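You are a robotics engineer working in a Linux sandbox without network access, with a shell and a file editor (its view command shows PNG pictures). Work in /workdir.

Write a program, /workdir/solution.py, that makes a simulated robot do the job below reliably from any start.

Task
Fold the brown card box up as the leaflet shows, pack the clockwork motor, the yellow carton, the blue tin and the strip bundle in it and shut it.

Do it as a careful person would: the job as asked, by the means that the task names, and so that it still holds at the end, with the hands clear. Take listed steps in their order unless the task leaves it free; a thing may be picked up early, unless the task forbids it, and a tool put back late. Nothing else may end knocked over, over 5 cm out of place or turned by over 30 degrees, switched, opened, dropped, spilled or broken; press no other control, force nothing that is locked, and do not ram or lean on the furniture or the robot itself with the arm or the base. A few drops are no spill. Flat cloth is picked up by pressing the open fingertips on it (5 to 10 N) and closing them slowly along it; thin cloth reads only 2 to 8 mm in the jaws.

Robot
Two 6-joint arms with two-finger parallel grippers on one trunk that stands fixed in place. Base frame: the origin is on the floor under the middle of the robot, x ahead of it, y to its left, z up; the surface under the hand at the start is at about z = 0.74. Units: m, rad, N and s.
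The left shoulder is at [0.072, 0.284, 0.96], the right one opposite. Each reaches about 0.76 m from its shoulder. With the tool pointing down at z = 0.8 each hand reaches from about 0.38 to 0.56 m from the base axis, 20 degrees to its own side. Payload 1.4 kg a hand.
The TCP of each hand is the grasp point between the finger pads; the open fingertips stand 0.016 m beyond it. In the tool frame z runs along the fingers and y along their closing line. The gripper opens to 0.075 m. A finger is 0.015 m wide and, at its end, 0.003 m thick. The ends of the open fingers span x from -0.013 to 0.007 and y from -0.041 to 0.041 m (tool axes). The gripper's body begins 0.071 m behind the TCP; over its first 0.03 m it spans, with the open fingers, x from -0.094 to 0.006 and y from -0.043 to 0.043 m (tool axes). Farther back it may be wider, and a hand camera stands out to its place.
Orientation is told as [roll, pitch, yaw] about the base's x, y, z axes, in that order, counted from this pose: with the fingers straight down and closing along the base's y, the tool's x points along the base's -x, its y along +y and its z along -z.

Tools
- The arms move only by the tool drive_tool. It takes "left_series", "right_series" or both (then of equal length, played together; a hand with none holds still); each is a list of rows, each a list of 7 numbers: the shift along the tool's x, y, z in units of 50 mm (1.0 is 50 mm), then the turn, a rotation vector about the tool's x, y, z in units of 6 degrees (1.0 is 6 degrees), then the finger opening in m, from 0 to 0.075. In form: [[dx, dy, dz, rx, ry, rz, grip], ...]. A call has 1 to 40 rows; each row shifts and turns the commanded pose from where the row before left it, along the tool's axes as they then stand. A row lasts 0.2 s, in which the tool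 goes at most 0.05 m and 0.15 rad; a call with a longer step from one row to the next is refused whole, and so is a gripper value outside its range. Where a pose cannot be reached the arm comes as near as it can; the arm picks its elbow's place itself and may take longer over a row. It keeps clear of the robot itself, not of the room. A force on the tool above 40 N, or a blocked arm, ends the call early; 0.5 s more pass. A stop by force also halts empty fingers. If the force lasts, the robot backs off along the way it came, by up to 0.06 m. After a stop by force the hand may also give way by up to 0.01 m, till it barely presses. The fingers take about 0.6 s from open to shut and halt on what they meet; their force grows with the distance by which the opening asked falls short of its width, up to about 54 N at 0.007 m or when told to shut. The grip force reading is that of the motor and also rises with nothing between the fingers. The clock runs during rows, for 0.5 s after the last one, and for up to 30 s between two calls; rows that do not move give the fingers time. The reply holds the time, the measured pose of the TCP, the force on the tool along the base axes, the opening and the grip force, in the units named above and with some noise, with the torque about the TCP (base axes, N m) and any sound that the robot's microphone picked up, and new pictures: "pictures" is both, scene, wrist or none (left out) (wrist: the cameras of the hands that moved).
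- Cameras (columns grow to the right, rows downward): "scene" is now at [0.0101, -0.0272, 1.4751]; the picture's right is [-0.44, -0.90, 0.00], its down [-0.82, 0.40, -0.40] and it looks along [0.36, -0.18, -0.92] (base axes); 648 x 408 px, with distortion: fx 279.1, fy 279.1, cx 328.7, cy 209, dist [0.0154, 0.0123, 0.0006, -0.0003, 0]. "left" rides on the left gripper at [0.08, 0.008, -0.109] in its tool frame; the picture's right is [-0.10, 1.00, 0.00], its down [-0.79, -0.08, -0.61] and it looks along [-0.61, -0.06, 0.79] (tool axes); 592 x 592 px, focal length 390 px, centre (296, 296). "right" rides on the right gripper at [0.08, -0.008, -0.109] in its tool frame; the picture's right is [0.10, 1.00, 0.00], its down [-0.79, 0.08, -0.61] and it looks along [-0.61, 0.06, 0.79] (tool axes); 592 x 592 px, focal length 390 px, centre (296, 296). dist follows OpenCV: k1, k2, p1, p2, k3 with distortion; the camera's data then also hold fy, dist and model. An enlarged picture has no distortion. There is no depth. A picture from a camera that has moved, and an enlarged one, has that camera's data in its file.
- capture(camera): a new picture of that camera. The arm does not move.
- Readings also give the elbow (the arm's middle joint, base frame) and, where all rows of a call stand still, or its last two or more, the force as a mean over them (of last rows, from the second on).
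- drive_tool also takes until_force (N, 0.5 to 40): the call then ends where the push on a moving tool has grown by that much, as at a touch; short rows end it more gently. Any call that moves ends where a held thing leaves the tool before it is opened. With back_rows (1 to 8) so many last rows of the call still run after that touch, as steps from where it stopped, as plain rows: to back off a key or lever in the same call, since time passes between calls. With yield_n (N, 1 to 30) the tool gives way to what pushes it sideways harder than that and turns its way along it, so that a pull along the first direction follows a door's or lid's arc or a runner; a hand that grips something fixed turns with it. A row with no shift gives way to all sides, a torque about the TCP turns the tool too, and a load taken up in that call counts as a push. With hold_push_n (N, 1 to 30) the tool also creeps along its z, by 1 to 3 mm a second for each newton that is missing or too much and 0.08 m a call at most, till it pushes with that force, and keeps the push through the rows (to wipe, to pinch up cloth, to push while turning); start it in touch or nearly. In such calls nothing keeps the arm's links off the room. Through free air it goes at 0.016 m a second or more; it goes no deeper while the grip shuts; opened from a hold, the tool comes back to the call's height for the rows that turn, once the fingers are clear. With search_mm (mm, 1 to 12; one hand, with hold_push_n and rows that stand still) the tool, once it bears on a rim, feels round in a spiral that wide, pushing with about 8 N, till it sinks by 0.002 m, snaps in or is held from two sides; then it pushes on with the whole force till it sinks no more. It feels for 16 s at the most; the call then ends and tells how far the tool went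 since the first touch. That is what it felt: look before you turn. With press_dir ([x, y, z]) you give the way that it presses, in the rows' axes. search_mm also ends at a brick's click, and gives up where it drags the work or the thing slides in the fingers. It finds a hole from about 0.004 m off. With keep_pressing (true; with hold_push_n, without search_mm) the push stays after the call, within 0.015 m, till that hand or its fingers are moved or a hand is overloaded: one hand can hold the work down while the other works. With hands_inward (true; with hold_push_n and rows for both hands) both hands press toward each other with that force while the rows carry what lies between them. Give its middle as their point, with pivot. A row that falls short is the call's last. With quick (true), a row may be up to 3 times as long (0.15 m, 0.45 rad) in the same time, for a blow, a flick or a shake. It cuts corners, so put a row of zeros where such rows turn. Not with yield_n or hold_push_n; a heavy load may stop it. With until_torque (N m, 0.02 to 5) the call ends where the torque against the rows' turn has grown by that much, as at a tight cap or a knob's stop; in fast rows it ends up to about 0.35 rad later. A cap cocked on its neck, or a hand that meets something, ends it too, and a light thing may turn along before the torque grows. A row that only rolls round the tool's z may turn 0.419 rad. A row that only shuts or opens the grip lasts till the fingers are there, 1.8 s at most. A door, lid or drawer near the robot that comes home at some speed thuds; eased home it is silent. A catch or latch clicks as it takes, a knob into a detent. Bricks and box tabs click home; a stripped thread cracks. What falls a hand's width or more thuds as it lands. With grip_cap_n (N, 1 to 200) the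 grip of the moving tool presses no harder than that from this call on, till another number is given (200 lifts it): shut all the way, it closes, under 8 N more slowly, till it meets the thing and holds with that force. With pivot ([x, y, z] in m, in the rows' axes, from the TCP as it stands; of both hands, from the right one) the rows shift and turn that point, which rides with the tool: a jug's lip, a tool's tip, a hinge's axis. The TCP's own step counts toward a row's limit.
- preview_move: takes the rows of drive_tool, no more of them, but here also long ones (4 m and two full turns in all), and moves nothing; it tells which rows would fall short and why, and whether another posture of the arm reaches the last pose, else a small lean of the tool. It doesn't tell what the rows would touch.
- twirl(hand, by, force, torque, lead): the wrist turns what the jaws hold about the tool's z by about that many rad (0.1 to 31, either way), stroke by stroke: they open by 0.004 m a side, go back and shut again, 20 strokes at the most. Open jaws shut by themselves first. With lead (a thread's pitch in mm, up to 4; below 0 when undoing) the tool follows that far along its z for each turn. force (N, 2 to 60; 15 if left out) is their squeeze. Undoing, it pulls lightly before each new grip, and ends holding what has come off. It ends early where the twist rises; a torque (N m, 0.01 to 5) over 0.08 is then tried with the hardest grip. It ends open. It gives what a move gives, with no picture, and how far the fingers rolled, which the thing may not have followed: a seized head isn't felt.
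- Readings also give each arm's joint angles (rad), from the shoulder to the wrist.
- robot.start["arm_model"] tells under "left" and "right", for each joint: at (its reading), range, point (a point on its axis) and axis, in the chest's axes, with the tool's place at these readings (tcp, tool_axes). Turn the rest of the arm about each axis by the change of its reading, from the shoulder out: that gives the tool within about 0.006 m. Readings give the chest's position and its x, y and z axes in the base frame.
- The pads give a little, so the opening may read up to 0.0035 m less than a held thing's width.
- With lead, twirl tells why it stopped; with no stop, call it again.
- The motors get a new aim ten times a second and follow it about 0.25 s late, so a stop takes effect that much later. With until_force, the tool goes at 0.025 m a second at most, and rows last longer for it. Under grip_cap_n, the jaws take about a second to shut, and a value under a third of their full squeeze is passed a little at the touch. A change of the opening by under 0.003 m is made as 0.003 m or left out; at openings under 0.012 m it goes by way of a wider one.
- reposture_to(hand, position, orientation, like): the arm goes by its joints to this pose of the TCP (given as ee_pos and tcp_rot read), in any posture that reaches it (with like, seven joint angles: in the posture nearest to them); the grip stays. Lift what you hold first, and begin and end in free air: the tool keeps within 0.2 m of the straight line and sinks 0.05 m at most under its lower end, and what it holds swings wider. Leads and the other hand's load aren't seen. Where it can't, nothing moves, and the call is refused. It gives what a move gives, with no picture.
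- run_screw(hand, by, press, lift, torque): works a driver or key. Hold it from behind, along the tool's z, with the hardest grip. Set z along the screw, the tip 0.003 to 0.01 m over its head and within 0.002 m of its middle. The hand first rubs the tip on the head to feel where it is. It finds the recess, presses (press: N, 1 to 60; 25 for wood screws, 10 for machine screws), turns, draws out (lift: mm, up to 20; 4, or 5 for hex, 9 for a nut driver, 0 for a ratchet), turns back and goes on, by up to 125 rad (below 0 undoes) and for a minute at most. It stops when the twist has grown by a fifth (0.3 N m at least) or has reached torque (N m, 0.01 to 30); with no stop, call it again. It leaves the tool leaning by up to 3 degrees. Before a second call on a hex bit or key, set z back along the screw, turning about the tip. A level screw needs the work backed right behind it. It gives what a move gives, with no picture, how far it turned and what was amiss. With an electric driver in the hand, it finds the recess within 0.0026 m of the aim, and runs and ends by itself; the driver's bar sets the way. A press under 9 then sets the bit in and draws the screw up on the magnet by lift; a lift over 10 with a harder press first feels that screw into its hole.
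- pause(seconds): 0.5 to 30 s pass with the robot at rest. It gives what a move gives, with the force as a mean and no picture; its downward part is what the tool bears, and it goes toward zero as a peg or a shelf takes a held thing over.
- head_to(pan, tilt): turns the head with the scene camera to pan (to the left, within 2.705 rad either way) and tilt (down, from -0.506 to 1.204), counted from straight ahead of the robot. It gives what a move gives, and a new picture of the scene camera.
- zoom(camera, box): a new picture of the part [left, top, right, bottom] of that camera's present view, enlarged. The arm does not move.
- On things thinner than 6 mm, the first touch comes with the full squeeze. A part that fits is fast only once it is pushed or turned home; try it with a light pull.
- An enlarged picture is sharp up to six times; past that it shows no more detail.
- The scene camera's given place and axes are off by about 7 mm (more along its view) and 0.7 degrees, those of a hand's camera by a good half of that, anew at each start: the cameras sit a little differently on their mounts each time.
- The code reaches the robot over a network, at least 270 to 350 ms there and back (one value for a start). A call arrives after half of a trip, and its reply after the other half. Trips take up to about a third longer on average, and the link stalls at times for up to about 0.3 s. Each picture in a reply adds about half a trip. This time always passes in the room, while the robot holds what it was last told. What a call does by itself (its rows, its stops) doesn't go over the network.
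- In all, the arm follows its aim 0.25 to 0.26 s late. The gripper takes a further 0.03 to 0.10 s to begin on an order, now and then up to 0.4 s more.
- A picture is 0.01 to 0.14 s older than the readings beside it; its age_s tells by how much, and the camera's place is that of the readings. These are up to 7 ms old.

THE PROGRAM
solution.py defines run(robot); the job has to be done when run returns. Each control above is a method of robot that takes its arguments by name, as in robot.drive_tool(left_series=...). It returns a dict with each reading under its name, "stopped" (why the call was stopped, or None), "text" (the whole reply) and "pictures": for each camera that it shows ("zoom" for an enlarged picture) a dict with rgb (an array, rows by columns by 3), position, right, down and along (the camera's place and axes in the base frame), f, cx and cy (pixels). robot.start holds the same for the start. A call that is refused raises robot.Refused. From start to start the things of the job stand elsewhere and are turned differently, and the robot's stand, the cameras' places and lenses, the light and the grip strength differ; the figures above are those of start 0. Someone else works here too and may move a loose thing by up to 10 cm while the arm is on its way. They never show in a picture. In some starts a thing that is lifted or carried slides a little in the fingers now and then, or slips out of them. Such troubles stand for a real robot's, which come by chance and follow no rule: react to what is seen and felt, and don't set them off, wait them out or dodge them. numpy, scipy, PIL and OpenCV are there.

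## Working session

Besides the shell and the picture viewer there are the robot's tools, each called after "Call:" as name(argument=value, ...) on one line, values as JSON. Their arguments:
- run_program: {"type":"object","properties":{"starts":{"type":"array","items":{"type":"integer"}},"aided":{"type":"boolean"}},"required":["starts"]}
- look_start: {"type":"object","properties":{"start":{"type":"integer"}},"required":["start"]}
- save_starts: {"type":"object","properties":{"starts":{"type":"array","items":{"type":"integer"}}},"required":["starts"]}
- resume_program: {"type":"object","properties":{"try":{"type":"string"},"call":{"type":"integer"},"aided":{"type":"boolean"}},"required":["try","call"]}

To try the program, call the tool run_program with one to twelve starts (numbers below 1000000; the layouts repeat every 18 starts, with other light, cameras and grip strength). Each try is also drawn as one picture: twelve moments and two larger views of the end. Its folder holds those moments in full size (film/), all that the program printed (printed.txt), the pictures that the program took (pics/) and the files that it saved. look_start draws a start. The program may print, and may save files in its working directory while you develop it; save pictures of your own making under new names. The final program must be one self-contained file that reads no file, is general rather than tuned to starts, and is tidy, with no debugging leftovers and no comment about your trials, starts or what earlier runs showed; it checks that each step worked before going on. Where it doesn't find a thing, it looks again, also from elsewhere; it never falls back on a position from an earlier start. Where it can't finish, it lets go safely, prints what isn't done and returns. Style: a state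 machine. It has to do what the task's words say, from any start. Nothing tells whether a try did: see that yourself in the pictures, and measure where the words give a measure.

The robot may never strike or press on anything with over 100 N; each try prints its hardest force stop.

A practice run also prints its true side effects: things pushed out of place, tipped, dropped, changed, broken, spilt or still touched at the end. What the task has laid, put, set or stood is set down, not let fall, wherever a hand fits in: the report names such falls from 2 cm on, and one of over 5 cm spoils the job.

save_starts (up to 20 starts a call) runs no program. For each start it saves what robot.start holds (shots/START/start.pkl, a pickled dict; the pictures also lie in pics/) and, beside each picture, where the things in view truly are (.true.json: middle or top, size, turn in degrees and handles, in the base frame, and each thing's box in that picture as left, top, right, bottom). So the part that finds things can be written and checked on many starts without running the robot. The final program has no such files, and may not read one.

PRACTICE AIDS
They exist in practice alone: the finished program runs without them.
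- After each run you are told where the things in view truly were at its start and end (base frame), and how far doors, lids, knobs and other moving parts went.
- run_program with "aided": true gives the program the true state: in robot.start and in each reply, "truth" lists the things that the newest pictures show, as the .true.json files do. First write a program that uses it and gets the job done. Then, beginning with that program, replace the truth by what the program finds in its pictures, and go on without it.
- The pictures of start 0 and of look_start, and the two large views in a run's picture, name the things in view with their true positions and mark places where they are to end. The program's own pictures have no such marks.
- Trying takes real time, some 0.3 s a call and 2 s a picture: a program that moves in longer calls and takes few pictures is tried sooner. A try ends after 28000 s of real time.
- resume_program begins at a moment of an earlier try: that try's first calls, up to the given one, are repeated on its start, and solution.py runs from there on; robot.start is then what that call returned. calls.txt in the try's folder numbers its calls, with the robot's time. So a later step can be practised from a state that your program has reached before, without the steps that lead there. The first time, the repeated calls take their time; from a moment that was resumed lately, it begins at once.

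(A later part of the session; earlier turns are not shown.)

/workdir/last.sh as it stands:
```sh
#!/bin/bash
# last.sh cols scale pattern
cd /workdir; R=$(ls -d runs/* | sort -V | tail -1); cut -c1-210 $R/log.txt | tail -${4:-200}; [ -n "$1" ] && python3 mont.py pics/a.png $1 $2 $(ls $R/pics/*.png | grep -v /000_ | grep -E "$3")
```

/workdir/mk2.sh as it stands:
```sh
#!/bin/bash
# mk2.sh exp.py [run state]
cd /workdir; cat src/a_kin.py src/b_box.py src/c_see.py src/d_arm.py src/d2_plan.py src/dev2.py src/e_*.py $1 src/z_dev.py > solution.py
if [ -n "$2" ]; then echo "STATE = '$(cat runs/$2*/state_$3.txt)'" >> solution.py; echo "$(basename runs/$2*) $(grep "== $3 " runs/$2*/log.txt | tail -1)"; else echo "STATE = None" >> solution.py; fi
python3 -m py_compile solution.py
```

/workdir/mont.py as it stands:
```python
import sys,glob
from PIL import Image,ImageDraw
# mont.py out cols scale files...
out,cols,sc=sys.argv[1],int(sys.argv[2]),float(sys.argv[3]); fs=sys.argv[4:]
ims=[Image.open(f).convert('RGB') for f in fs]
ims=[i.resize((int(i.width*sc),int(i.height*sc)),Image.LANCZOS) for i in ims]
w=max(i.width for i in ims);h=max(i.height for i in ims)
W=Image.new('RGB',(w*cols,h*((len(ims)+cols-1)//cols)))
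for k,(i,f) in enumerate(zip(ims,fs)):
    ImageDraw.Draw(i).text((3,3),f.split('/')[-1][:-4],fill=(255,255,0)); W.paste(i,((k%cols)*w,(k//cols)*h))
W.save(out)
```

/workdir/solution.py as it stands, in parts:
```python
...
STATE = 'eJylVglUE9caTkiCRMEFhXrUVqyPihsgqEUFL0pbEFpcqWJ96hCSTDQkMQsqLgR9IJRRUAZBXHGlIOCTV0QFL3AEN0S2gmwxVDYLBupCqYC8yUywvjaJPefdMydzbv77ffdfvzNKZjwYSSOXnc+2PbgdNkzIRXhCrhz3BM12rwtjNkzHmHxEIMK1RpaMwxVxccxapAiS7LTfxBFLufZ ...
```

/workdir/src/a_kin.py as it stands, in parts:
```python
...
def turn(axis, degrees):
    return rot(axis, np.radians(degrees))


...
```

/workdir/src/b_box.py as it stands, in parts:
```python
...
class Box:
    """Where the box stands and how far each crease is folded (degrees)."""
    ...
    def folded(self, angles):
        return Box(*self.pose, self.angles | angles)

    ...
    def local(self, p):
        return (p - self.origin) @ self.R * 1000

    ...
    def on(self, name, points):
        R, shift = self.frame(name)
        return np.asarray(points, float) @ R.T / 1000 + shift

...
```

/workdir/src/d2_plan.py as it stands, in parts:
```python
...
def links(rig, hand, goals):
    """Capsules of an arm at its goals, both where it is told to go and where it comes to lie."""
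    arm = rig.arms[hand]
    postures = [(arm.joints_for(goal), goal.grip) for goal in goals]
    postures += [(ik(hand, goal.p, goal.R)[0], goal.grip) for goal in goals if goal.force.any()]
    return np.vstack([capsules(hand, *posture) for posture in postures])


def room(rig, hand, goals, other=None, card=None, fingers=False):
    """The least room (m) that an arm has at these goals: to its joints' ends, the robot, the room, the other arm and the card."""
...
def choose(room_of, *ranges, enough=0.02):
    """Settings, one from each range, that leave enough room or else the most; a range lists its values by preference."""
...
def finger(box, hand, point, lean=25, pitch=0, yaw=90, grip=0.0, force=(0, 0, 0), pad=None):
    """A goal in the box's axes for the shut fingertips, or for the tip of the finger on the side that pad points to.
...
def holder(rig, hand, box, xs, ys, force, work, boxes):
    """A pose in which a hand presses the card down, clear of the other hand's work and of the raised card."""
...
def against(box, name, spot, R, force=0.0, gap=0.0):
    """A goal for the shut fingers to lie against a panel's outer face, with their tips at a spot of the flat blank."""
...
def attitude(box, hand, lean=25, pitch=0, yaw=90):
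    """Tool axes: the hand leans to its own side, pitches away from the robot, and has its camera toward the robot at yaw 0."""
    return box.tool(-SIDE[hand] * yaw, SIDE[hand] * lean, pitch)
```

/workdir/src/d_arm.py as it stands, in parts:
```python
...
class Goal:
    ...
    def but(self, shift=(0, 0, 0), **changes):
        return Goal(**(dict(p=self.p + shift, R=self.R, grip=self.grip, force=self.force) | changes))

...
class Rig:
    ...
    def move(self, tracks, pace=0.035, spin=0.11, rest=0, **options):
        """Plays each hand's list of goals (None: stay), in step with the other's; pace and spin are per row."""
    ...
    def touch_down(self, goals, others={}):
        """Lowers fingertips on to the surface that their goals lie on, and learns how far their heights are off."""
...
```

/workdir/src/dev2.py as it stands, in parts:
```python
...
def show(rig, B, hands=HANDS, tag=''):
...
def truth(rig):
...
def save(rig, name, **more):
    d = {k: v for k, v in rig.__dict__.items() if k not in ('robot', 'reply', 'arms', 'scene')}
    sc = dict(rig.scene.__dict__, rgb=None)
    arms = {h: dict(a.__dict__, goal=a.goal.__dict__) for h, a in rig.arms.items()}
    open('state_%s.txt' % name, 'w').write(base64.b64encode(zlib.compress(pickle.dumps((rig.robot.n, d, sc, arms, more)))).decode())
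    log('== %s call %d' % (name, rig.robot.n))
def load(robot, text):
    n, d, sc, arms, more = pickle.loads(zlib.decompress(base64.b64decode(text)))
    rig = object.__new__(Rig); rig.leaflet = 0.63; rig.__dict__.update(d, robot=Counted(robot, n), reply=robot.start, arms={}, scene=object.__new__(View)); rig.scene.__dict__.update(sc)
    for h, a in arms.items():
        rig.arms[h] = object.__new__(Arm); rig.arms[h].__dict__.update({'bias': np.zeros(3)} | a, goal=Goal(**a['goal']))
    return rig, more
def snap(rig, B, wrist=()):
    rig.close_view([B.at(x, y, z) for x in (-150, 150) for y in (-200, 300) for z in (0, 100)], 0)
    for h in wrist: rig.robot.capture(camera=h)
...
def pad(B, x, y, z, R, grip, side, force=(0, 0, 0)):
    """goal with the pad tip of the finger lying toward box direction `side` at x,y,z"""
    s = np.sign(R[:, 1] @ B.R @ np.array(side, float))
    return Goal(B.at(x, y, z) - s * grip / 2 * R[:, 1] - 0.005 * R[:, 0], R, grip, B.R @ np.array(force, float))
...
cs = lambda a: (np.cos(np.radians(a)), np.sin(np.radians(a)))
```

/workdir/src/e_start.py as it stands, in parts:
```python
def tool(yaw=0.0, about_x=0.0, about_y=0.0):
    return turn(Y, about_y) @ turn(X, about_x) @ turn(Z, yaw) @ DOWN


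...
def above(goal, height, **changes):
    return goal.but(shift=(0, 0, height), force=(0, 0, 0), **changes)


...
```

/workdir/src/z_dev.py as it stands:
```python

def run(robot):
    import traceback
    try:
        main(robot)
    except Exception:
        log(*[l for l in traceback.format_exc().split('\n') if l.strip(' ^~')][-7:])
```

View /workdir/pics/a.png

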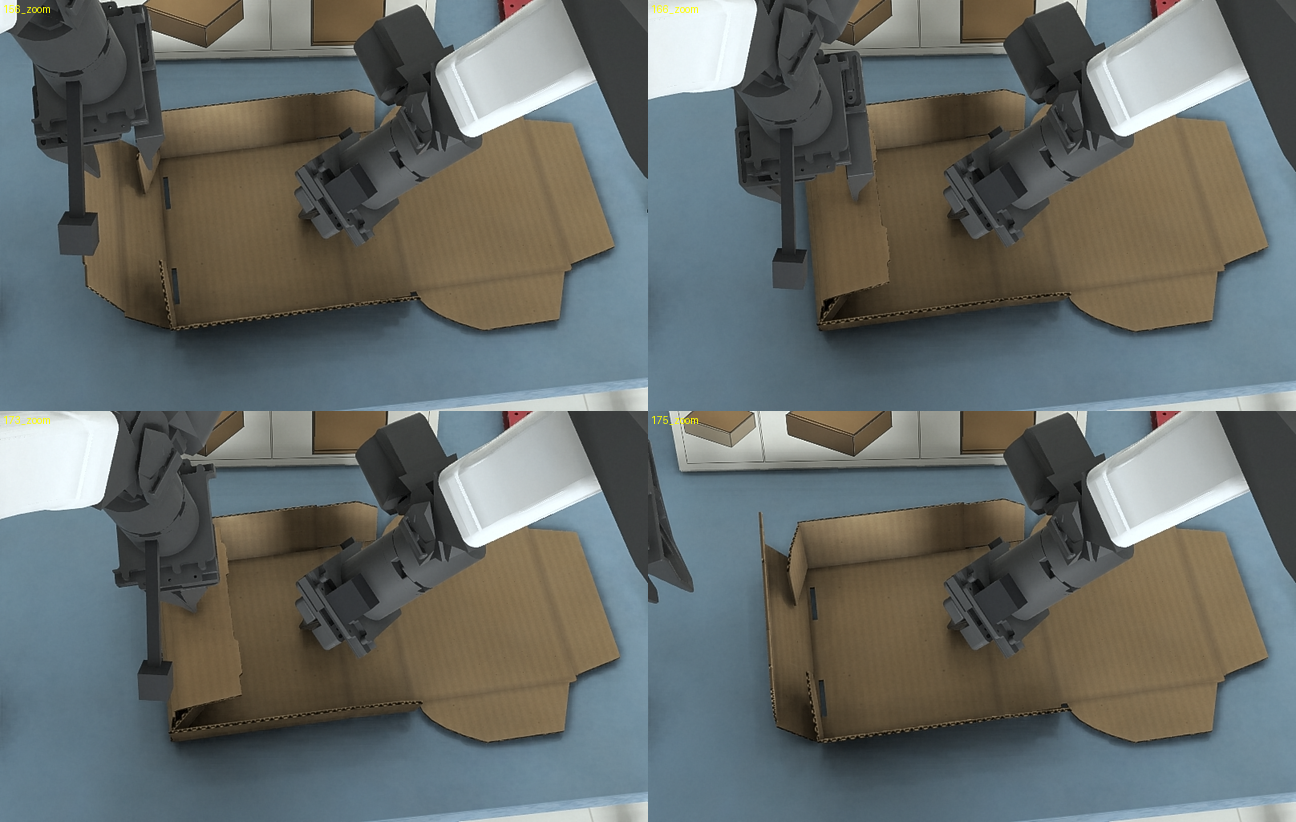

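```bash
cd /workdir
cat > e2.py <<'E'
def main(robot):
    rig, more = load(robot, STATE)
    B = truth(rig).folded({})
    def P(y, z, lean=8, g=0.06, F=(0, 0, 0)):
        R = turn(B.R @ X, lean) @ B.tool(0, 0, 15); return pad(B, 0, y, z, R, g, Y, F)
    def H(x, z, g, F=(0, 0, 0), t=0): return finger(B, 'right', (x, 10, z), 30, t, 90, g, F)
    rig.move({'right': [above(rig.arms['right'].goal, 0.005), above(rig.arms['right'].goal, 0.08), H(108, 85, 0.05), H(100, 15, 0.05), H(92, 10, 0.012)]}); show(rig, B)
    rig.move({'right': [H(91.5, 3, 0.012, (0, 0, -6)), H(91.5, 3, 0, (0, 0, -6), -2), H(91.5, 3, 0, (0, -2, -15), -2)]}, pace=0.015, rest=1); show(rig, B)
    rig.pose = truth(rig).pose; save(rig, 'held')
    rig.move({'left': [P(-100, 140, 20), P(-165, 130, 25), P(-155, 80, 25)]}); show(rig, B, ['left'])
    for k in ((-120, 90, 20, .06, (0, 1, 0)), (-85, 95, 15, .06, (0, 2, 0)), (-58, 86, 10, .06, (0, 2, -1)), (-44, 70, 5, .06, (0, 0, -3)), (-42, 56, 5, .06, (0, -1, -4)), (-43, 42, 0, .06, (0, -2, -5)), (-48, 30, 0, .055, (0, -3, -5))):
        rig.move({'left': [P(*k)]}, pace=0.012, rest=1); show(rig, B, ['left'])
    snap(rig, B); rig.pose = truth(rig).pose; save(rig, 'over')
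    for g in (0.04, 0.02, 0.0):
        rig.move({'left': [P(-78 + g * 500, 24, 0, g, (0, 0, -3))]}, pace=0.012, rest=2); show(rig, B, ['left'])
    rig.move({'left': [P(-63, 26, 0, 0.03), P(-63, 100, 0, 0.03), P(-160, 130, 20, 0.03)]}, pace=0.02); show(rig, B)
    snap(rig, B); rig.pose = truth(rig).pose; save(rig, 'locked')
E
./mk2.sh e2.py 039 free; python3 dry.py
```

```text
039_start5 == free call 113
dry done 18
```

Call:
resume_program(try="039_start5", call=113, aided=true)

```text
start 5: the program ran to its end; ended at 284 s after 16 calls; force stops 0; side effects: spares box right side is still touched; picture: runs/041_start5/film.png
truly, at the start (base frame, m): brown card box middle [0.406, -0.016, 0.741], turned -170.0 degrees; brown card box inside top [0.406, -0.018, 0.743], turned -170.0 degrees; yellow carton middle [0.293, 0.322, 0.751], turned 83.0 degrees; blue tin middle [0.36, 0.245, 0.751], turned 101.0 degrees; strip bundle middle [0.418, -0.434, 0.748], turned 124.0 degrees; brown card box right back ear middle [0.307, -0.143, 0.741], turned to 0.0 degrees (shut 90.0, open 0.0); brown card box right front ear middle [0.27, 0.069, 0.741], turned to -0.0 degrees (shut 90.0, open 0.0); brown card box right lid wing middle [0.336, -0.248, 0.741], turned to 0.0 degrees (shut 90.0, open 0.0); brown card box right side middle [0.288, -0.037, 0.741], turned to 0.0 degrees (shut 90.0, open 0.0); brown card box back wall middle [0.425, -0.124, 0.741], turned to -0.0 degrees (shut 90.0, open 0.0); brown card box wall top middle [0.382, 0.122, 0.741], turned to -0.0 degrees (shut 90.0, open 0.0); brown card box inner wall middle [0.377, 0.152, 0.741], turned to -0.0 degrees (shut 90.0, open 0.0); brown card box front wall middle [0.387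, 0.091, 0.741], turned to -0.0 degrees (shut 90.0, open 0.0); brown card box lid middle [0.442, -0.226, 0.741], turned to 0.0 degrees (shut 90.0, open 0.0); brown card box lid flap middle [0.459, -0.324, 0.741], turned to 0.0 degrees (shut 90.0, open 0.0); brown card box left back ear middle [0.542, -0.102, 0.741], turned to 0.0 degrees (shut 90.0, open 0.0)
truly, at the end (base frame, m): brown card box middle [0.43, -0.014, 0.741], turned -180.0 degrees; clockwork motor middle [0.646, -0.328, 0.751], turned 173.0 degrees; brown card box inside top [0.43, -0.016, 0.743], turned -180.0 degrees; yellow carton middle [0.293, 0.322, 0.751], turned 83.0 degrees; blue tin middle [0.36, 0.245, 0.751], turned 101.0 degrees; brown card box right side middle [0.338, -0.015, 0.769], turned to 89.6 degrees (shut 90.0, open 0.0); brown card box right back ear middle [0.338, -0.122, 0.769], turned to -1.7 degrees (shut 90.0, open 0.0); brown card box inner wall middle [0.429, 0.095, 0.818], turned to 4.5 degrees (shut 90.0, open 0.0); brown card box right front ear middle [0.367, 0.065, 0.769], turned to 87.1 degrees (shut 90.0, open 0.0); brown card box wall top middle [0.429, 0.101, 0.788], turned to 47.2 degrees (shut 90.0, open 0.0); brown card box back wall middle [0.431, -0.123, 0.743], turned to 2.8 degrees (shut 90.0, open 0.0); brown card box front wall middle [0.429, 0.085, 0.763], turned to 51.2 degrees (shut 90.0, open 0.0); brown card box left front ear middle [0.501, 0.072, 0.776], turned to 74.9 degrees (shut 90.0, open 0.0); brown card box left side middle [0.529, -0.014, 0.768], turned to 73.8 degrees (shut 90.0, open 0.0); brown card box right lid wing middle [0.323, -0.232, 0.746], turned to -0.0 degrees (shut 90.0, open 0.0); brown card box left back ear middle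 [0.531, -0.121, 0.768], turned to -1.5 degrees (shut 90.0, open 0.0)
truly, parts that move: brown card box right back ear turns from 90 (shut) to 0 (open) degrees: 0 at the start, -1.7 to 0 on the way, -1.7 at the end; brown card box right front ear turns from 90 (shut) to 0 (open) degrees: -0 at the start, -0 to 103.6 on the way, 87.1 at the end; brown card box right lid wing turns from 90 (shut) to 0 (open) degrees: 0 at the start, 0 to 0 on the way, -0 at the end; brown card box right side turns from 90 (shut) to 0 (open) degrees: 0 at the start, 0 to 89.6 on the way, 89.6 at the end; brown card box back wall turns from 90 (shut) to 0 (open) degrees: -0 at the start, -0 to 2.9 on the way, 2.8 at the end; brown card box wall top turns from 90 (shut) to 0 (open) degrees: -0 at the start, -0 to 83.7 on the way, 47.2 at the end; brown card box inner wall turns from 90 (shut) to 0 (open) degrees: -0 at the start, -0 to 15.5 on the way, 4.5 at the end; brown card box front wall turns from 90 (shut) to 0 (open) degrees: -0 at the start, -0 to 91 on the way, 51.2 at the end
```

```bash
cd /workdir && ./last.sh 2 1 zoom
```

```text
257 l[-2 -97 132]e[1 -1 -5]F[0 -0 2]o39.6 r[85 2 17]e[-7 -3 5]F[0 -0 -1]o9.9 | -13 1 -2 FS69 NS78 FFE74 NFE87 FW50 WT16 IW2 BW3
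260 l[-1 -97 132]e[1 -1 -5]F[0 -0 2]o39.6 r[81 3 7]e[-11 -3 2]F[1 -1 -14]o2.1 | -10 1 -1 FS69 NS90 FFE74 NFE87 FW49 WT16 IW2 NBE-2 BW3
== held call 115
262 l[-5 -184 69]e[-0 -1 1]F[0 0 -0]o59.4 | -10 1 -1 FS69 NS90 FFE74 NFE87 FW49 WT16 IW2 NBE-2 BW3
264 l[-2 -146 81]e[3 3 0]F[0 0 0]o59.4 | -10 1 -1 FS68 NS90 FFE77 NFE88 FW61 WT16 IW2 NBE-2 BW3
266 l[-1 -108 90]e[3 7 1]F[-0 1 -0]o59.4 | -10 1 -1 FS68 NS90 FFE87 NFE89 FW83 WT18 IW3 NBE-2 BW3
268 l[-1 -84 85]e[3 4 3]F[-1 1 -2]o59.4 | -10 1 -1 FS68 NS90 FFE100 NFE90 FW90 WT32 IW9 NBE-2 BW3
269 l[-2 -72 75]e[3 2 6]F[-1 0 -5]o59.4 | -10 1 -1 FS72 NS90 FFE112 NFE90 FW90 WT53 IW14 NBE-2 BW3
271 l[-3 -70 67]e[2 2 13]F[-2 -0 -9]o59.4 | -10 1 -1 FS77 NS90 FFE119 NFE91 FW90 WT64 IW14 NBE-2 BW3
272 l[-3 -68 66]e[2 5 23]F[-2 -2 -14]o59.4 | -10 1 -1 FS81 NS90 FFE124 NFE104 FW91 WT68 IW15 NBE-2 BW3
274 l[-4 -64 58]e[1 11 26]F[-3 -3 -15]o54.0 | -10 1 -1 FS91 NS90 FFE129 NFE101 FW91 WT80 IW16 NBE-2 BW3
== over call 124
277 l[-3 -59 57]e[1 19 32]F[-4 -0 -15]o40.5 | -10 1 -1 FS91 NS90 FFE128 NFE90 FW90 WT81 IW15 NBE-2 BW3
278 l[-5 -66 60]e[0 12 34]F[-4 1 -16]o23.1 | -10 2 -1 FS91 NS89 FFE127 NFE100 FW91 WT84 IW11 NBE-2 BW3
280 l[-6 -70 62]e[-1 8 37]F[-4 1 -17] | -10 2 -2 FS87 NS90 FFE114 NFE92 FW90 WT84 IW4 NBE-2 BW3
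283 l[-4 -175 124]e[0 -1 -2]F[0 -0 1]o30.0 r[80 3 7]e[-11 -3 2]F[1 -1 -14]o2.1 | -10 2 -2 FS74 NS90 FFE75 NFE87 FW51 WT47 IW4 NBE-2 BW3
== locked call 129
```

```bash
cd /workdir && cp e2.py s6.py
cat > e2.py <<'E'
def main(robot):
    rig, more = load(robot, STATE)
    B = truth(rig).folded({})
    def P(y, z, lean=8, g=0.06, F=(0, 0, 0), x=0, yaw=0, pitch=15):
        R = turn(B.R @ X, lean) @ B.tool(-yaw, 0, pitch); return pad(B, x, y, z, R, g, (np.sin(np.radians(yaw)), np.cos(np.radians(yaw)), 0), F)
    def C(x, y, z, F=(0, 0, 0), lean=0, yaw=120, g=0.06, pitch=0): return P(y, z, lean, g, F, x, yaw, pitch)
    rig.move({'left': [P(-100, 140, 20), C(-70, -180, 130, lean=25), C(-70, -175, 45, lean=25)]}); show(rig, B, ['left'])
    for k in ((-70, -135, 45, (0, 1, 0), 15), (-62, -115, 42, (1, 2, 0), 5), (-50, -108, 42, (2, 2, 0)), (-50, -100, 42, (2, 5, 0)), (-50, -92, 52, (1, 4, 0)), (-50, -80, 66, (0, 4, -1)), (-50, -62, 72, (0, 3, -3)), (-45, -48, 66, (0, 1, -4), 0, 80), (-35, -44, 62, (0, 0, -4), 0, 30, .06, 10)):
        rig.move({'left': [C(*k)]}, pace=0.012, rest=1); show(rig, B, ['left'])
        if k[1] == -100: snap(rig, B)
    for k in ((-42, 56, 5, .06, (0, -1, -4), -25), (-43, 42, 0, .06, (0, -2, -5), -25), (-48, 30, 0, .055, (0, -3, -5), -25)):
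        rig.move({'left': [P(*k)]}, pace=0.012, rest=1); show(rig, B, ['left'])
    snap(rig, B); rig.pose = truth(rig).pose; save(rig, 'over')
    for g in (0.04, 0.02, 0.0):
        rig.move({'left': [P(-78 + g * 500, 24, 0, g, (0, 0, -3), -25)]}, pace=0.012, rest=2); show(rig, B, ['left'])
    rig.move({'left': [P(-63, 26, 0, 0.03, x=-25), P(-63, 100, 0, 0.03), P(-160, 130, 20, 0.03)]}, pace=0.02); show(rig, B)
    snap(rig, B); rig.pose = truth(rig).pose; save(rig, 'locked')
E
./mk2.sh e2.py 041 held; python3 dry.py
```

```text
041_start5 == held call 115
   !! ik left 0 1 [ 0.64  1.34  0.32  1.48  1.51 -1.41] -0.07 -> 0 l[-74 -42 73]e[-0 1 1]F[0 3 -3]o60.0
   !! ik left 6 7 [ 0.59  1.41  0.25  1.52  1.54 -0.74] -0.33 -> 0 l[-57 -60 62]e[19 -12 -4]F[0 1 -4]o60.
   !! ik left 0 9 [ 0.59  1.4   0.25  1.51  1.55 -0.65] -0.29 -> 0 l[-54 -67 66]e[0 1 0]F[0 -0 -4]o60.0
dry done 23
```

```bash
cd /workdir && python3 - <<'E'
s=open('e2.py').read()
s=s.replace("(-50, -80, 66, (0, 4, -1)), (-50, -62, 72, (0, 3, -3)), (-45, -48, 66, (0, 1, -4), 0, 80), (-35, -44, 62, (0, 0, -4), 0, 30, .06, 10)","(-50, -80, 66, (0, 4, -1), 0, 120, .06, 3), (-48, -62, 72, (0, 3, -3), 5, 115, .06, 8), (-42, -48, 66, (0, 1, -4), 8, 80, .06, 12), (-35, -44, 62, (0, 0, -4), 8, 30, .06, 18)")
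s=s.replace("yaw=0, pitch=15","yaw=0, pitch=20")
open('e2.py','w').write(s)
E
./mk2.sh e2.py 041 held; python3 dry.py
```

```text
041_start5 == held call 115
   !! gap 1 2 0.004 rail1 j5 -> 0 l[-73 -61 67]e[1 -0 0]F[-0 4 -1]o60.0
   !! gap 1 2 -0.004 rail1 j5 -> 0 l[-73 -44 78]e[-0 1 1]F[0 3 -3]o60.0
   !! gap 0 6 0.001 rail1 j5 -> 0 l[-72 -48 73]e[-0 1 1]F[0 1 -4]o60.0
dry done 23
```

Call:
resume_program(try="041_start5", call=115, aided=true)

```text
start 5: the program ran to its end; ended at 276 s after 8 calls; force stops 0; side effects: spares box front is still touched; spares box roll is still touched; spares box inner is still touched; spares box right side is still touched; picture: runs/042_start5/film.png
truly, at the start (base frame, m): brown card box middle [0.406, -0.016, 0.741], turned -170.0 degrees; brown card box inside top [0.406, -0.018, 0.743], turned -170.0 degrees; yellow carton middle [0.293, 0.322, 0.751], turned 83.0 degrees; blue tin middle [0.36, 0.245, 0.751], turned 101.0 degrees; strip bundle middle [0.418, -0.434, 0.748], turned 124.0 degrees; brown card box right back ear middle [0.307, -0.143, 0.741], turned to 0.0 degrees (shut 90.0, open 0.0); brown card box right front ear middle [0.27, 0.069, 0.741], turned to -0.0 degrees (shut 90.0, open 0.0); brown card box right lid wing middle [0.336, -0.248, 0.741], turned to 0.0 degrees (shut 90.0, open 0.0); brown card box right side middle [0.288, -0.037, 0.741], turned to 0.0 degrees (shut 90.0, open 0.0); brown card box back wall middle [0.425, -0.124, 0.741], turned to -0.0 degrees (shut 90.0, open 0.0); brown card box wall top middle [0.382, 0.122, 0.741], turned to -0.0 degrees (shut 90.0, open 0.0); brown card box inner wall middle [0.377, 0.152, 0.741], turned to -0.0 degrees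 (shut 90.0, open 0.0); brown card box front wall middle [0.387, 0.091, 0.741], turned to -0.0 degrees (shut 90.0, open 0.0); brown card box lid middle [0.442, -0.226, 0.741], turned to 0.0 degrees (shut 90.0, open 0.0); brown card box lid flap middle [0.459, -0.324, 0.741], turned to 0.0 degrees (shut 90.0, open 0.0); brown card box left back ear middle [0.542, -0.102, 0.741], turned to 0.0 degrees (shut 90.0, open 0.0)
truly, at the end (base frame, m): brown card box middle [0.43, -0.014, 0.741], turned -180.0 degrees; clockwork motor middle [0.646, -0.328, 0.751], turned 173.0 degrees; brown card box inside top [0.43, -0.016, 0.743], turned -180.0 degrees; yellow carton middle [0.293, 0.322, 0.751], turned 83.0 degrees; blue tin middle [0.36, 0.245, 0.751], turned 101.0 degrees; brown card box right side middle [0.338, -0.015, 0.769], turned to 89.6 degrees (shut 90.0, open 0.0); brown card box left front ear middle [0.503, 0.06, 0.777], turned to 98.8 degrees (shut 90.0, open 0.0); brown card box wall top middle [0.429, 0.065, 0.8], turned to 30.6 degrees (shut 90.0, open 0.0); brown card box inner wall middle [0.43, 0.046, 0.823], turned to 7.9 degrees (shut 90.0, open 0.0); brown card box front wall middle [0.429, 0.067, 0.769], turned to 90.6 degrees (shut 90.0, open 0.0); brown card box left side middle [0.531, -0.014, 0.768], turned to 70.2 degrees (shut 90.0, open 0.0); brown card box right back ear middle [0.338, -0.122, 0.769], turned to -1.7 degrees (shut 90.0, open 0.0); brown card box right front ear middle [0.367, 0.061, 0.769], turned to 95.0 degrees (shut 90.0, open 0.0); brown card box back wall middle [0.43, -0.123, 0.743], turned to 2.9 degrees (shut 90.0, open 0.0); brown card box left back ear middle [0.532, -0.121, 0.767], turned to -1.2 degrees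 (shut 90.0, open 0.0); brown card box right lid wing middle [0.322, -0.231, 0.746], turned to -0.0 degrees (shut 90.0, open 0.0)
truly, parts that move: brown card box right back ear turns from 90 (shut) to 0 (open) degrees: 0 at the start, -1.7 to 0 on the way, -1.7 at the end; brown card box right front ear turns from 90 (shut) to 0 (open) degrees: -0 at the start, -0 to 95 on the way, 95 at the end; brown card box right lid wing turns from 90 (shut) to 0 (open) degrees: 0 at the start, 0 to 0 on the way, -0 at the end; brown card box right side turns from 90 (shut) to 0 (open) degrees: 0 at the start, 0 to 89.7 on the way, 89.6 at the end; brown card box back wall turns from 90 (shut) to 0 (open) degrees: -0 at the start, -0 to 2.9 on the way, 2.9 at the end; brown card box wall top turns from 90 (shut) to 0 (open) degrees: -0 at the start, -0 to 30.6 on the way, 30.6 at the end; brown card box inner wall turns from 90 (shut) to 0 (open) degrees: -0 at the start, -0 to 7.9 on the way, 7.9 at the end; brown card box front wall turns from 90 (shut) to 0 (open) degrees: -0 at the start, -0 to 90.6 on the way, 90.6 at the end
```

```bash
cd /workdir && ./last.sh 2 1 zoom
```

```text
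266 l[-94 -159 54]e[-0 -2 1]F[0 0 -0]o59.4 | -0 -0 0 FS69 NS90 FFE74 NFE87 FW49 WT16 IW2 NBE-2 BW3
268 l[-96 -112 60]e[-2 4 10]F[-0 1 -2]o59.4 | -0 -0 0 FS68 NS90 FFE79 NFE88 FW65 WT22 IW5 NBE-2 BW3
270 l[-83 -86 51]e[3 10 7]F[0 0 -2]o59.4 | -0 -0 0 FS68 NS90 FFE90 NFE89 FW86 WT24 IW6 NBE-2 BW3
271 l[-73 -79 53]e[1 9 11]F[1 1 -3]o59.4 | -0 -0 0 FS70 NS90 FFE97 NFE90 FW90 WT26 IW7 NBE-2 BW3
273 l[-67 -76 48]e[6 5 6]F[1 4 -2]o59.7 | -0 -0 0 FS70 NS90 FFE98 NFE92 FW91 WT29 IW8 NBE-2 BW3
275 l[-67 -73 53]e[7 0 1]F[0 4 -1]o59.7 | -0 -0 -0 FS70 NS90 FFE98 NFE93 FW91 WT30 IW8 NBE-2 BW3
   !! gap 1 2 0.004 rail1 j5
CUT None ['left hand out of reach, approached as far as the arm can: row 2 (row 2: the arm would meet the other arm; short by 0.003 m and 0.017 rad)']
  File "solution.py", line 938, in run     main(robot)   File "solution.py", line 925, in main     rig.move({'left': [C(*k)]}, pace=0.012, rest=1); show(rig, B, ['left'])   File "solution.py", line 541, in move
```

```bash
cd /workdir
cat > src/e_fold.py <<'E'
def now(rig):
    T = truth(rig); rig.pose = T.pose
    return T.folded({})


def push_far_side(rig, B):
    th0 = B.angles['far']
    def push(a, y, lean, t, yaw, f=None, gap=0):
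        c, s = cs(a); w = cs(t + 7); f = min(5.5, (a - th0) * 0.2) if f is None else f
        if a < 95 + t: x, z = -91.5 - 55.3 * c - 1.5 * s - 14 * w[1] - 3, 1.5 + 55.3 * s - 1.5 * c - 14 * w[0]
        else: x, z = -91.5 - 42 * c - 4.5 * s, 1.5 + 42 * s - 1.5 * c
        d = np.array([cs(min(90 - a, 20))[0], 0, cs(min(90 - a, 20))[1]])
        return finger(B, 'left', (x - gap, y, max(z, 3)), lean, t, yaw, force=f * d / (d @ [s, 0, c]))
    k = choose(lambda *k: room(rig, 'left', [push(th0, *k, gap=12), push(138, *k)]), (-25, -40), (30, 20, 40), (5, 10, 15, 20, 25), (90, 105))
    hold = holder(rig, 'right', B, (-15, 0, 15), (30, 45, 60), (-3, 0, -18), [push(a, *k) for a in (50, 90, 138)], [B, B.folded({'far': 135})])
    rig.move({'right': [above(hold, 0.08), above(hold, 0.01), hold.but(force=(0, 0, -18))], 'left': [above(push(th0, *k, gap=12), 0.05), push(th0, *k, gap=12), None]}); show(rig, B)
    rig.move({'left': [push(a, *k) for a in (th0, 30, 40, 50, 60, 75, 90, 105, 120, 138)], 'right': [hold]}, pace=0.015); show(rig, B)
    for f in (10, 16):
        rig.move({'left': [push(138, *k).but(force=B.R @ [f * 0.45, 0, -f * 0.9])]}, pace=0.015, rest=8); show(rig, B)
    rig.move({'left': [push(138, *k), push(110, *k, 2), push(80, *k, 0), push(75, *k, 0, 10), above(push(75, *k, 0, 10), 0.05)], 'right': [hold.but(force=(0, 0, -18))]}, pace=0.025); show(rig, B)


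def fold_ears(rig, B, end=100):
    for side, s in (('far', -1), ('near', 1)):
        name = side + ' front ear'
        def push(a, lean, pitch, yaw, f=None, gap=0):
            return against(B.folded({name: a, side: B.angles[side] + min(a, 30) / 5}), name, (s * 118, -123), attitude(B, 'left', lean, pitch, yaw), min(1.5, a * 0.08) if f is None else f, gap)
        other = links(rig, 'right', [rig.arms['right'].goal])
        k = choose(lambda *k: room(rig, 'left', [push(0, *k, gap=12), push(90, *k), push(end, *k)], other), (30, 20, 40), (0, 10, -10, 20), (90, 105, 75))
        rig.move({'left': [above(push(0, *k, gap=12), 0.06), push(0, *k, gap=12)]})
        rig.move({'left': [push(a, *k) for a in np.linspace(0, end, 8)]}, pace=0.015); show(rig, B, ['left'])
        rig.move({'left': [push(80, *k, 0), push(50, *k, 0, 6), above(push(50, *k, 0, 6), 0.06)]}, pace=0.025); show(rig, B, ['left'])


def front_goal(B, y, z, lean=8, g=0.04, F=(0, 0, 0), side=-Y, pitch=15, x=0):
    return pad(B, x, y, z, turn(B.R @ X, lean) @ B.tool(0, 0, pitch), g, side, F)


def start_front(rig, B):
    P = lambda *k, **o: front_goal(B, *k, pitch=0, **o)
    rig.move({'left': [P(-207, 90), P(-207, 10)]})
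    rig.touch_down({'left': P(-207, 0)})
    rig.move({'left': [P(-207, -2), P(-191, -2.5), P(-195, -2.5, F=(0, 6, -1))]}, pace=0.006)
    def lift(a, t, N, f=None):
        c, s = cs(a); f = min(2.5, a * 0.15 + 0.3) if f is None else f
        return P(-81.5 - 115 * c, 115 * s, t, F=N * np.array([0, c, -s]) + f * np.array([0, s, c]))
    rig.move({'left': [lift(a, 8 - a / 5, min(9, 7 + a / 8)) for a in (4, 9, 15, 22, 29)]}, pace=0.012, rest=5); show(rig, B, ['left'])
    rig.move({'left': [lift(20, 4, 4, f=0), lift(10, 4, 1, f=0), P(-210, 20)]}, pace=0.025); show(rig, B, ['left'])


def raise_front(rig, B):
    P = lambda *k: front_goal(B, *k)
    def chain(fw, wt, g=0.0, F=0, depth=28):
        p = B.local(B.folded({'front': fw, 'top': wt, 'inner': 0}).on('inner', (0, -197 + depth, 1.5))); c, s = cs(fw)
        return P(p[1], p[2], 90 - fw - wt, g, (0, F * s, F * c))
    g = 0.05
    rig.move({'left': [P(-215, 20, 45, g), P(-210, 1, 45, g)]})
    rig.move({'left': [P(-192, 1, 45, g), P(-180, 6, 48, g), P(-168, 16, 48, g), chain(0, 45, g), chain(0, 45)]}, pace=0.01, rest=2); show(rig, B, ['left'])
    rig.move({'left': [chain(*k) for k in ((15, 40, 0, 4), (35, 35, 0, 4), (60, 30, 0, 3), (80, 25, 0, 2), (87, 25, 0, 2))]}, pace=0.015); show(rig, B, ['left'])
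    rig.move({'left': [chain(70, 25), chain(55, 25, 0.04), chain(55, 25, 0.04, depth=-25)]}, pace=0.015); show(rig, B)


def hold_near_side(rig, B):
    def H(x, z, g, F=(0, 0, 0), t=0): return finger(B, 'right', (x, 20, z), 35, t, 90, g, F)
    rig.move({'right': [above(rig.arms['right'].goal, 0.005), above(rig.arms['right'].goal, 0.08), H(108, 85, 0.05), H(100, 15, 0.05)]})
    rig.move({'right': [H(96, 10, 0.03), H(93, 3, 0.012, (0, 0, -6)), H(91.5, 3, 0, (0, 0, -6), -2), H(91.5, 3, 0, (0, -2, -15), -2)]}, pace=0.015, rest=1); show(rig, B)


def roll_front(rig, B):
    P = lambda y, z, lean, g, F=(0, 0, 0): front_goal(B, y, z, lean, g, F, Y)
    rig.move({'left': [P(-100, 140, 20, .06), P(-165, 130, 25, .06), P(-155, 80, 25, .06)]})
    for k in ((-120, 90, 20, .06, (0, 1, 0)), (-85, 95, 15, .06, (0, 2, 0)), (-58, 86, 10, .06, (0, 2, -1)), (-44, 70, 5, .06, (0, 0, -3)), (-42, 56, 5, .06, (0, -1, -4)), (-43, 42, 0, .06, (0, -2, -5)), (-48, 30, 0, .055, (0, -3, -5))):
        rig.move({'left': [P(*k)]}, pace=0.012, rest=1); show(rig, B, ['left'])
    snap(rig, B); now(rig); save(rig, 'over')
    for g in (0.04, 0.02, 0.0):
        rig.move({'left': [P(-78 + g * 500, 24, 0, g, (0, 0, -3))]}, pace=0.012, rest=2); show(rig, B, ['left'])
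    rig.move({'left': [P(-63, 26, 0, 0.03), P(-63, 100, 0, 0.03), P(-160, 130, 20, 0.03)]}, pace=0.02); show(rig, B)


E
cat > e2.py <<'E'
def main(robot):
    rig, more = load(robot, STATE); snap(rig, Box(*rig.pose))
    for step in (push_far_side, fold_ears, start_front, raise_front, hold_near_side, roll_front):
        step(rig, now(rig)); snap(rig, now(rig)); save(rig, step.__name__)
E
./mk2.sh e2.py 035 near; python3 dry.py
```

```text
035_start5 == near call 57
   choose [-25, 30, 5, 90] 20 9 ->    choose [-15, 45, 45, 0, 130] 16 57
   choose [-15, 45, 45, 0, 130] 16 57 -> 0 l[-156 -23 8]e[3 -2 -6]F[-0 -0 1] r[-1
   choose [30, 0, 75] -3 33 -> 0 l[-90 -78 50]e[-1 -0 -3]F[0 1 1]
   !! low left 5 6 0.007 -> 0 l[-90 -78 50]e[-1 -0 -3]F[0 1 1]
   !! low left 0 14 0.018 -> 0 l[-90 -78 50]e[-1 -0 -3]F[0 1 1]
   choose [30, 0, 90] 20 8 -> 0 l[57 -81 38]e[1 -2 -2]F[0 1 1]
dry done 41
```

Call:
resume_program(try="035_start5", call=57, aided=true)

```text
start 5: the program ran to its end; ended at 222 s after 42 calls; force stops 0; side effects: none; picture: runs/043_start5/film.png
truly, at the start (base frame, m): brown card box middle [0.406, -0.016, 0.741], turned -170.0 degrees; brown card box inside top [0.406, -0.018, 0.743], turned -170.0 degrees; yellow carton middle [0.293, 0.322, 0.751], turned 83.0 degrees; blue tin middle [0.36, 0.245, 0.751], turned 101.0 degrees; strip bundle middle [0.418, -0.434, 0.748], turned 124.0 degrees; brown card box right back ear middle [0.307, -0.143, 0.741], turned to 0.0 degrees (shut 90.0, open 0.0); brown card box right front ear middle [0.27, 0.069, 0.741], turned to -0.0 degrees (shut 90.0, open 0.0); brown card box right lid wing middle [0.336, -0.248, 0.741], turned to 0.0 degrees (shut 90.0, open 0.0); brown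 card box right side middle [0.288, -0.037, 0.741], turned to 0.0 degrees (shut 90.0, open 0.0); brown card box back wall middle [0.425, -0.124, 0.741], turned to -0.0 degrees (shut 90.0, open 0.0); brown card box wall top middle [0.382, 0.122, 0.741], turned to -0.0 degrees (shut 90.0, open 0.0); brown card box inner wall middle [0.377, 0.152, 0.741], turned to -0.0 degrees (shut 90.0, open 0.0); brown card box front wall middle [0.387, 0.091, 0.741], turned to -0.0 degrees (shut 90.0, open 0.0); brown card box lid middle [0.442, -0.226, 0.741], turned to 0.0 degrees (shut 90.0, open 0.0); brown card box lid flap middle [0.459, -0.324, 0.741], turned to 0.0 degrees (shut 90.0, open 0.0); brown card box left back ear middle [0.542, -0.102, 0.741], turned to 0.0 degrees (shut 90.0, open 0.0)
truly, at the end (base frame, m): brown card box middle [0.424, 0.006, 0.741], turned -178.0 degrees; clockwork motor middle [0.646, -0.328, 0.751], turned 173.0 degrees; brown card box inside top [0.425, 0.005, 0.743], turned -178.0 degrees; yellow carton middle [0.293, 0.322, 0.751], turned 83.0 degrees; blue tin middle [0.36, 0.245, 0.751], turned 101.0 degrees; brown card box right side middle [0.317, 0.003, 0.764], turned to 54.6 degrees (shut 90.0, open 0.0); brown card box right back ear middle [0.321, -0.104, 0.764], turned to 1.1 degrees (shut 90.0, open 0.0); brown card box back wall middle [0.428, -0.103, 0.744], turned to 4.8 degrees (shut 90.0, open 0.0); brown card box inner wall middle [0.42, 0.148, 0.797], turned to 17.0 degrees (shut 90.0, open 0.0); brown card box right front ear middle [0.332, 0.101, 0.777], turned to 49.9 degrees (shut 90.0, open 0.0); brown card box wall top middle [0.42, 0.139, 0.768], turned to 33.6 degrees (shut 90.0, open 0.0); brown card box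 front wall middle [0.421, 0.113, 0.753], turned to 25.6 degrees (shut 90.0, open 0.0); brown card box left side middle [0.519, 0.009, 0.769], turned to 83.0 degrees (shut 90.0, open 0.0); brown card box right lid wing middle [0.323, -0.213, 0.752], turned to -0.0 degrees (shut 90.0, open 0.0); brown card box left back ear middle [0.527, -0.098, 0.768], turned to -7.9 degrees (shut 90.0, open 0.0); brown card box lid middle [0.431, -0.206, 0.751], turned to -0.9 degrees (shut 90.0, open 0.0)
truly, parts that move: brown card box right back ear turns from 90 (shut) to 0 (open) degrees: 0 at the start, -1.3 to 1.2 on the way, 1.1 at the end; brown card box right front ear turns from 90 (shut) to 0 (open) degrees: -0 at the start, -0.2 to 101.4 on the way, 49.9 at the end; brown card box right lid wing turns from 90 (shut) to 0 (open) degrees: 0 at the start, 0 to 0 on the way, -0 at the end; brown card box right side turns from 90 (shut) to 0 (open) degrees: 0 at the start, 0 to 83 on the way, 54.6 at the end; brown card box back wall turns from 90 (shut) to 0 (open) degrees: -0 at the start, -0 to 10.1 on the way, 4.8 at the end; brown card box wall top turns from 90 (shut) to 0 (open) degrees: -0 at the start, -0.1 to 51 on the way, 33.6 at the end; brown card box inner wall turns from 90 (shut) to 0 (open) degrees: -0 at the start, -0 to 38.5 on the way, 17 at the end; brown card box front wall turns from 90 (shut) to 0 (open) degrees: -0 at the start, -4.1 to 26.3 on the way, 25.6 at the end
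```

```bash
cd /workdir && ./last.sh 2 1 zoom
```

```text
   choose [-40, 30, 5, 90] 20 16
   choose [-15, 45, 45, 0, 130] 16 57
131 l[-160 -38 14]e[-1 -2 0]F[0 0 -0] r[-8 48 7]e[4 5 2]F[-1 -2 -22] | 0 0 0 FS26 NS67 BW3
136 l[-66 -38 31]e[-3 -3 -2]F[4 0 -3] r[-8 47 7]e[4 5 2]F[-4 -1 -22] | -0 -0 0 FS136 NS67 FFE-3 FBE-3 BW2
139 l[-66 -38 31]e[-3 -2 -2]F[6 -0 -8] r[-8 47 7]e[4 5 2]F[-4 -1 -22] | -0 -0 0 FS139 NS67 FFE-9 FBE-9 BW2
142 l[-63 -38 27]e[-0 -2 -6]F[9 -1 -12] r[-8 47 7]e[3 5 2]F[-4 -1 -22] | -0 -0 0 FS147 NS67 FFE-28 FBE-28 BW2
146 l[-122 -36 89]e[1 -1 -5]F[0 -0 1] r[-5 46 7]e[6 3 1]F[-1 -1 -21] | -0 -0 0 FS85 NS67 FFE-12 FBE-12 BW2
== push_far_side call 64
   choose [30, 0, 90] 20 8
151 l[-79 -98 34]e[-34 -17 7]F[3 5 -0] | 0 0 -0/1 FS106 NS67 FFE18 FW-4 WT2 FBE-11 BW2
153 l[-67 -123 82]e[1 -3 -6]F[0 0 2] | 0 -0 -0 FS85 NS67 FBE-11 BW3
   choose [30, 0, 90] 20 8
159 l[63 -78 40]e[7 1 -0]F[-0 1 -0] | -0 -0 0 FS85 NS83 NFE101 FBE-11 BW3
161 l[82 -125 90]e[2 -2 -3]F[0 -0 1] | -0 -0 0 FS85 NS67 NFE50 FBE-11 BW3
== fold_ears call 71
   touch left -0.3 1.8 [ 0.2 -0.4 -3.9]
174 l[-3 -140 54]e[2 22 -3]F[-0 5 -0]o40.5 | -0 0 0 FS85 NS67 NFE50 FW2 WT50 IW15 FBE-11 BW3
176 l[-3 -191 19]e[2 -1 -4]F[-0 0 1]o39.9 | -0 0 0 FS85 NS67 NFE50 WT23 IW3 FBE-11 BW3
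== start_front call 77
182 l[-6 -161 27]e[-1 -1 2]F[-0 1 -1]o2.1 | -0 -0 0 FS85 NS67 NFE50 FW2 WT37 IW7 FBE-11 BW3
186 l[-8 -123 102]e[-3 -51 14]F[1 9 -1]o6.9 | -2 4 -0/14 FS98 NS67 FFE-2 NFE50 FW2 WT51 IW38 FBE-13 BW10
190 l[-6 -158 151]e[-1 -50 15]F[-3 9 -10]o39.9 r[-8 47 17]e[3 4 12]F[-3 -4 -27] | -5 -12 0 FS83 NS55 FFE-2 NFE50 FW26 WT34 IW17 FBE-8 BW5
== raise_front call 82
197 l[-2 -146 151]e[-1 -50 15]F[-3 9 -10]o39.9 r[66 11 50]e[-26 -5 44]F[-4 -11 -36] | 0 0 0 FS83 NS55 FFE-18 NFE50 FW26 WT34 IW17 FBE-8 BW5
== hold_near_side call 85
202 l[-1 -201 107]e[4 -52 26]F[-7 15 -22]o59.7 | 0 0 0 FS83 NS55 FFE-18 NFE50 FW26 WT34 IW17 FBE-8 BW5
204 l[-3 -159 112]e[2 -45 24]F[-5 12 -17]o59.7 | 0 0 0 FS83 NS55 FFE-18 NFE50 FW26 WT34 IW17 FBE-8 BW5
206 l[-3 -136 99]e[2 -48 17]F[-3 10 -13]o59.7 | 0 0 0 FS83 NS55 FFE-18 NFE50 FW26 WT34 IW17 FBE-8 BW5
208 l[4 -141 75]e[9 -67 7]F[-2 9 -10]o59.7 | 0 0 0 FS83 NS55 FFE-18 NFE50 FW26 WT34 IW17 FBE-8 BW5
209 l[10 -149 58]e[15 -77 4]F[-1 8 -11]o59.7 | 0 0 0 FS83 NS55 FFE-18 NFE50 FW26 WT34 IW17 FBE-8 BW5
210 l[16 -161 44]e[21 -88 1]F[-1 8 -8]o59.7 | 0 0 0 FS83 NS55 FFE-18 NFE50 FW26 WT34 IW17 FBE-8 BW5
212 l[18 -170 35]e[23 -94 3]F[-1 7 -9]o53.7 | 1 -3 0 FS83 NS55 FFE-17 NFE50 FW20 WT33 IW17 FBE-8 BW4
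== over call 94
215 l[8 -152 31]e[13 -74 6]F[-1 8 -9]o40.2 | 1 -6 -0 FS83 NS55 FFE-17 NFE50 FW20 WT32 IW17 FBE-8 BW4
217 l[8 -152 32]e[13 -74 7]F[-1 8 -9]o20.1 | 0 -4 -0 FS83 NS55 FFE-17 NFE50 FW21 WT37 IW19 FBE-8 BW4
218 l[7 -149 34]e[12 -71 9]F[-1 8 -10]o2.1 | -1 -13 0 FS83 NS55 FFE-17 NFE50 FW24 WT49 IW26 FBE-8 BW4
222 l[-4 -227 154]e[1 -52 28]F[-7 14 -20]o30.0 r[67 12 48]e[-24 -4 42]F[-4 -11 -36] | -3 -8 -1 FS83 NS55 FFE-17 NFE50 FW26 WT34 IW17 FBE-8 BW5
== roll_front call 99
```

```bash
cd /workdir && ls runs/043_start5 | head -20; tail -22 runs/043_start5/calls.txt | cut -c1-200; cat runs/043_start5/printed.txt | head
```

```text
calls.txt
film
film.png
log.txt
pics
printed.txt
solution.py
state_fold_ears.txt
state_hold_near_side.txt
state_over.txt
state_push_far_side.txt
state_raise_front.txt
state_roll_front.txt
state_start_front.txt
78 178.8 s drive_tool
79 182.3 s drive_tool
80 186.3 s drive_tool
81 189.8 s drive_tool
82 190.1 s zoom
83 194.7 s drive_tool
84 197.4 s drive_tool
85 197.8 s zoom
86 200.2 s drive_tool
87 202.0 s drive_tool
88 203.9 s drive_tool
89 205.6 s drive_tool
90 207.5 s drive_tool
91 209.0 s drive_tool
92 210.5 s drive_tool
93 212.5 s drive_tool
94 212.8 s zoom
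95 214.9 s drive_tool
96 216.8 s drive_tool
97 218.4 s drive_tool
98 221.5 s drive_tool
99 221.9 s zoom
```

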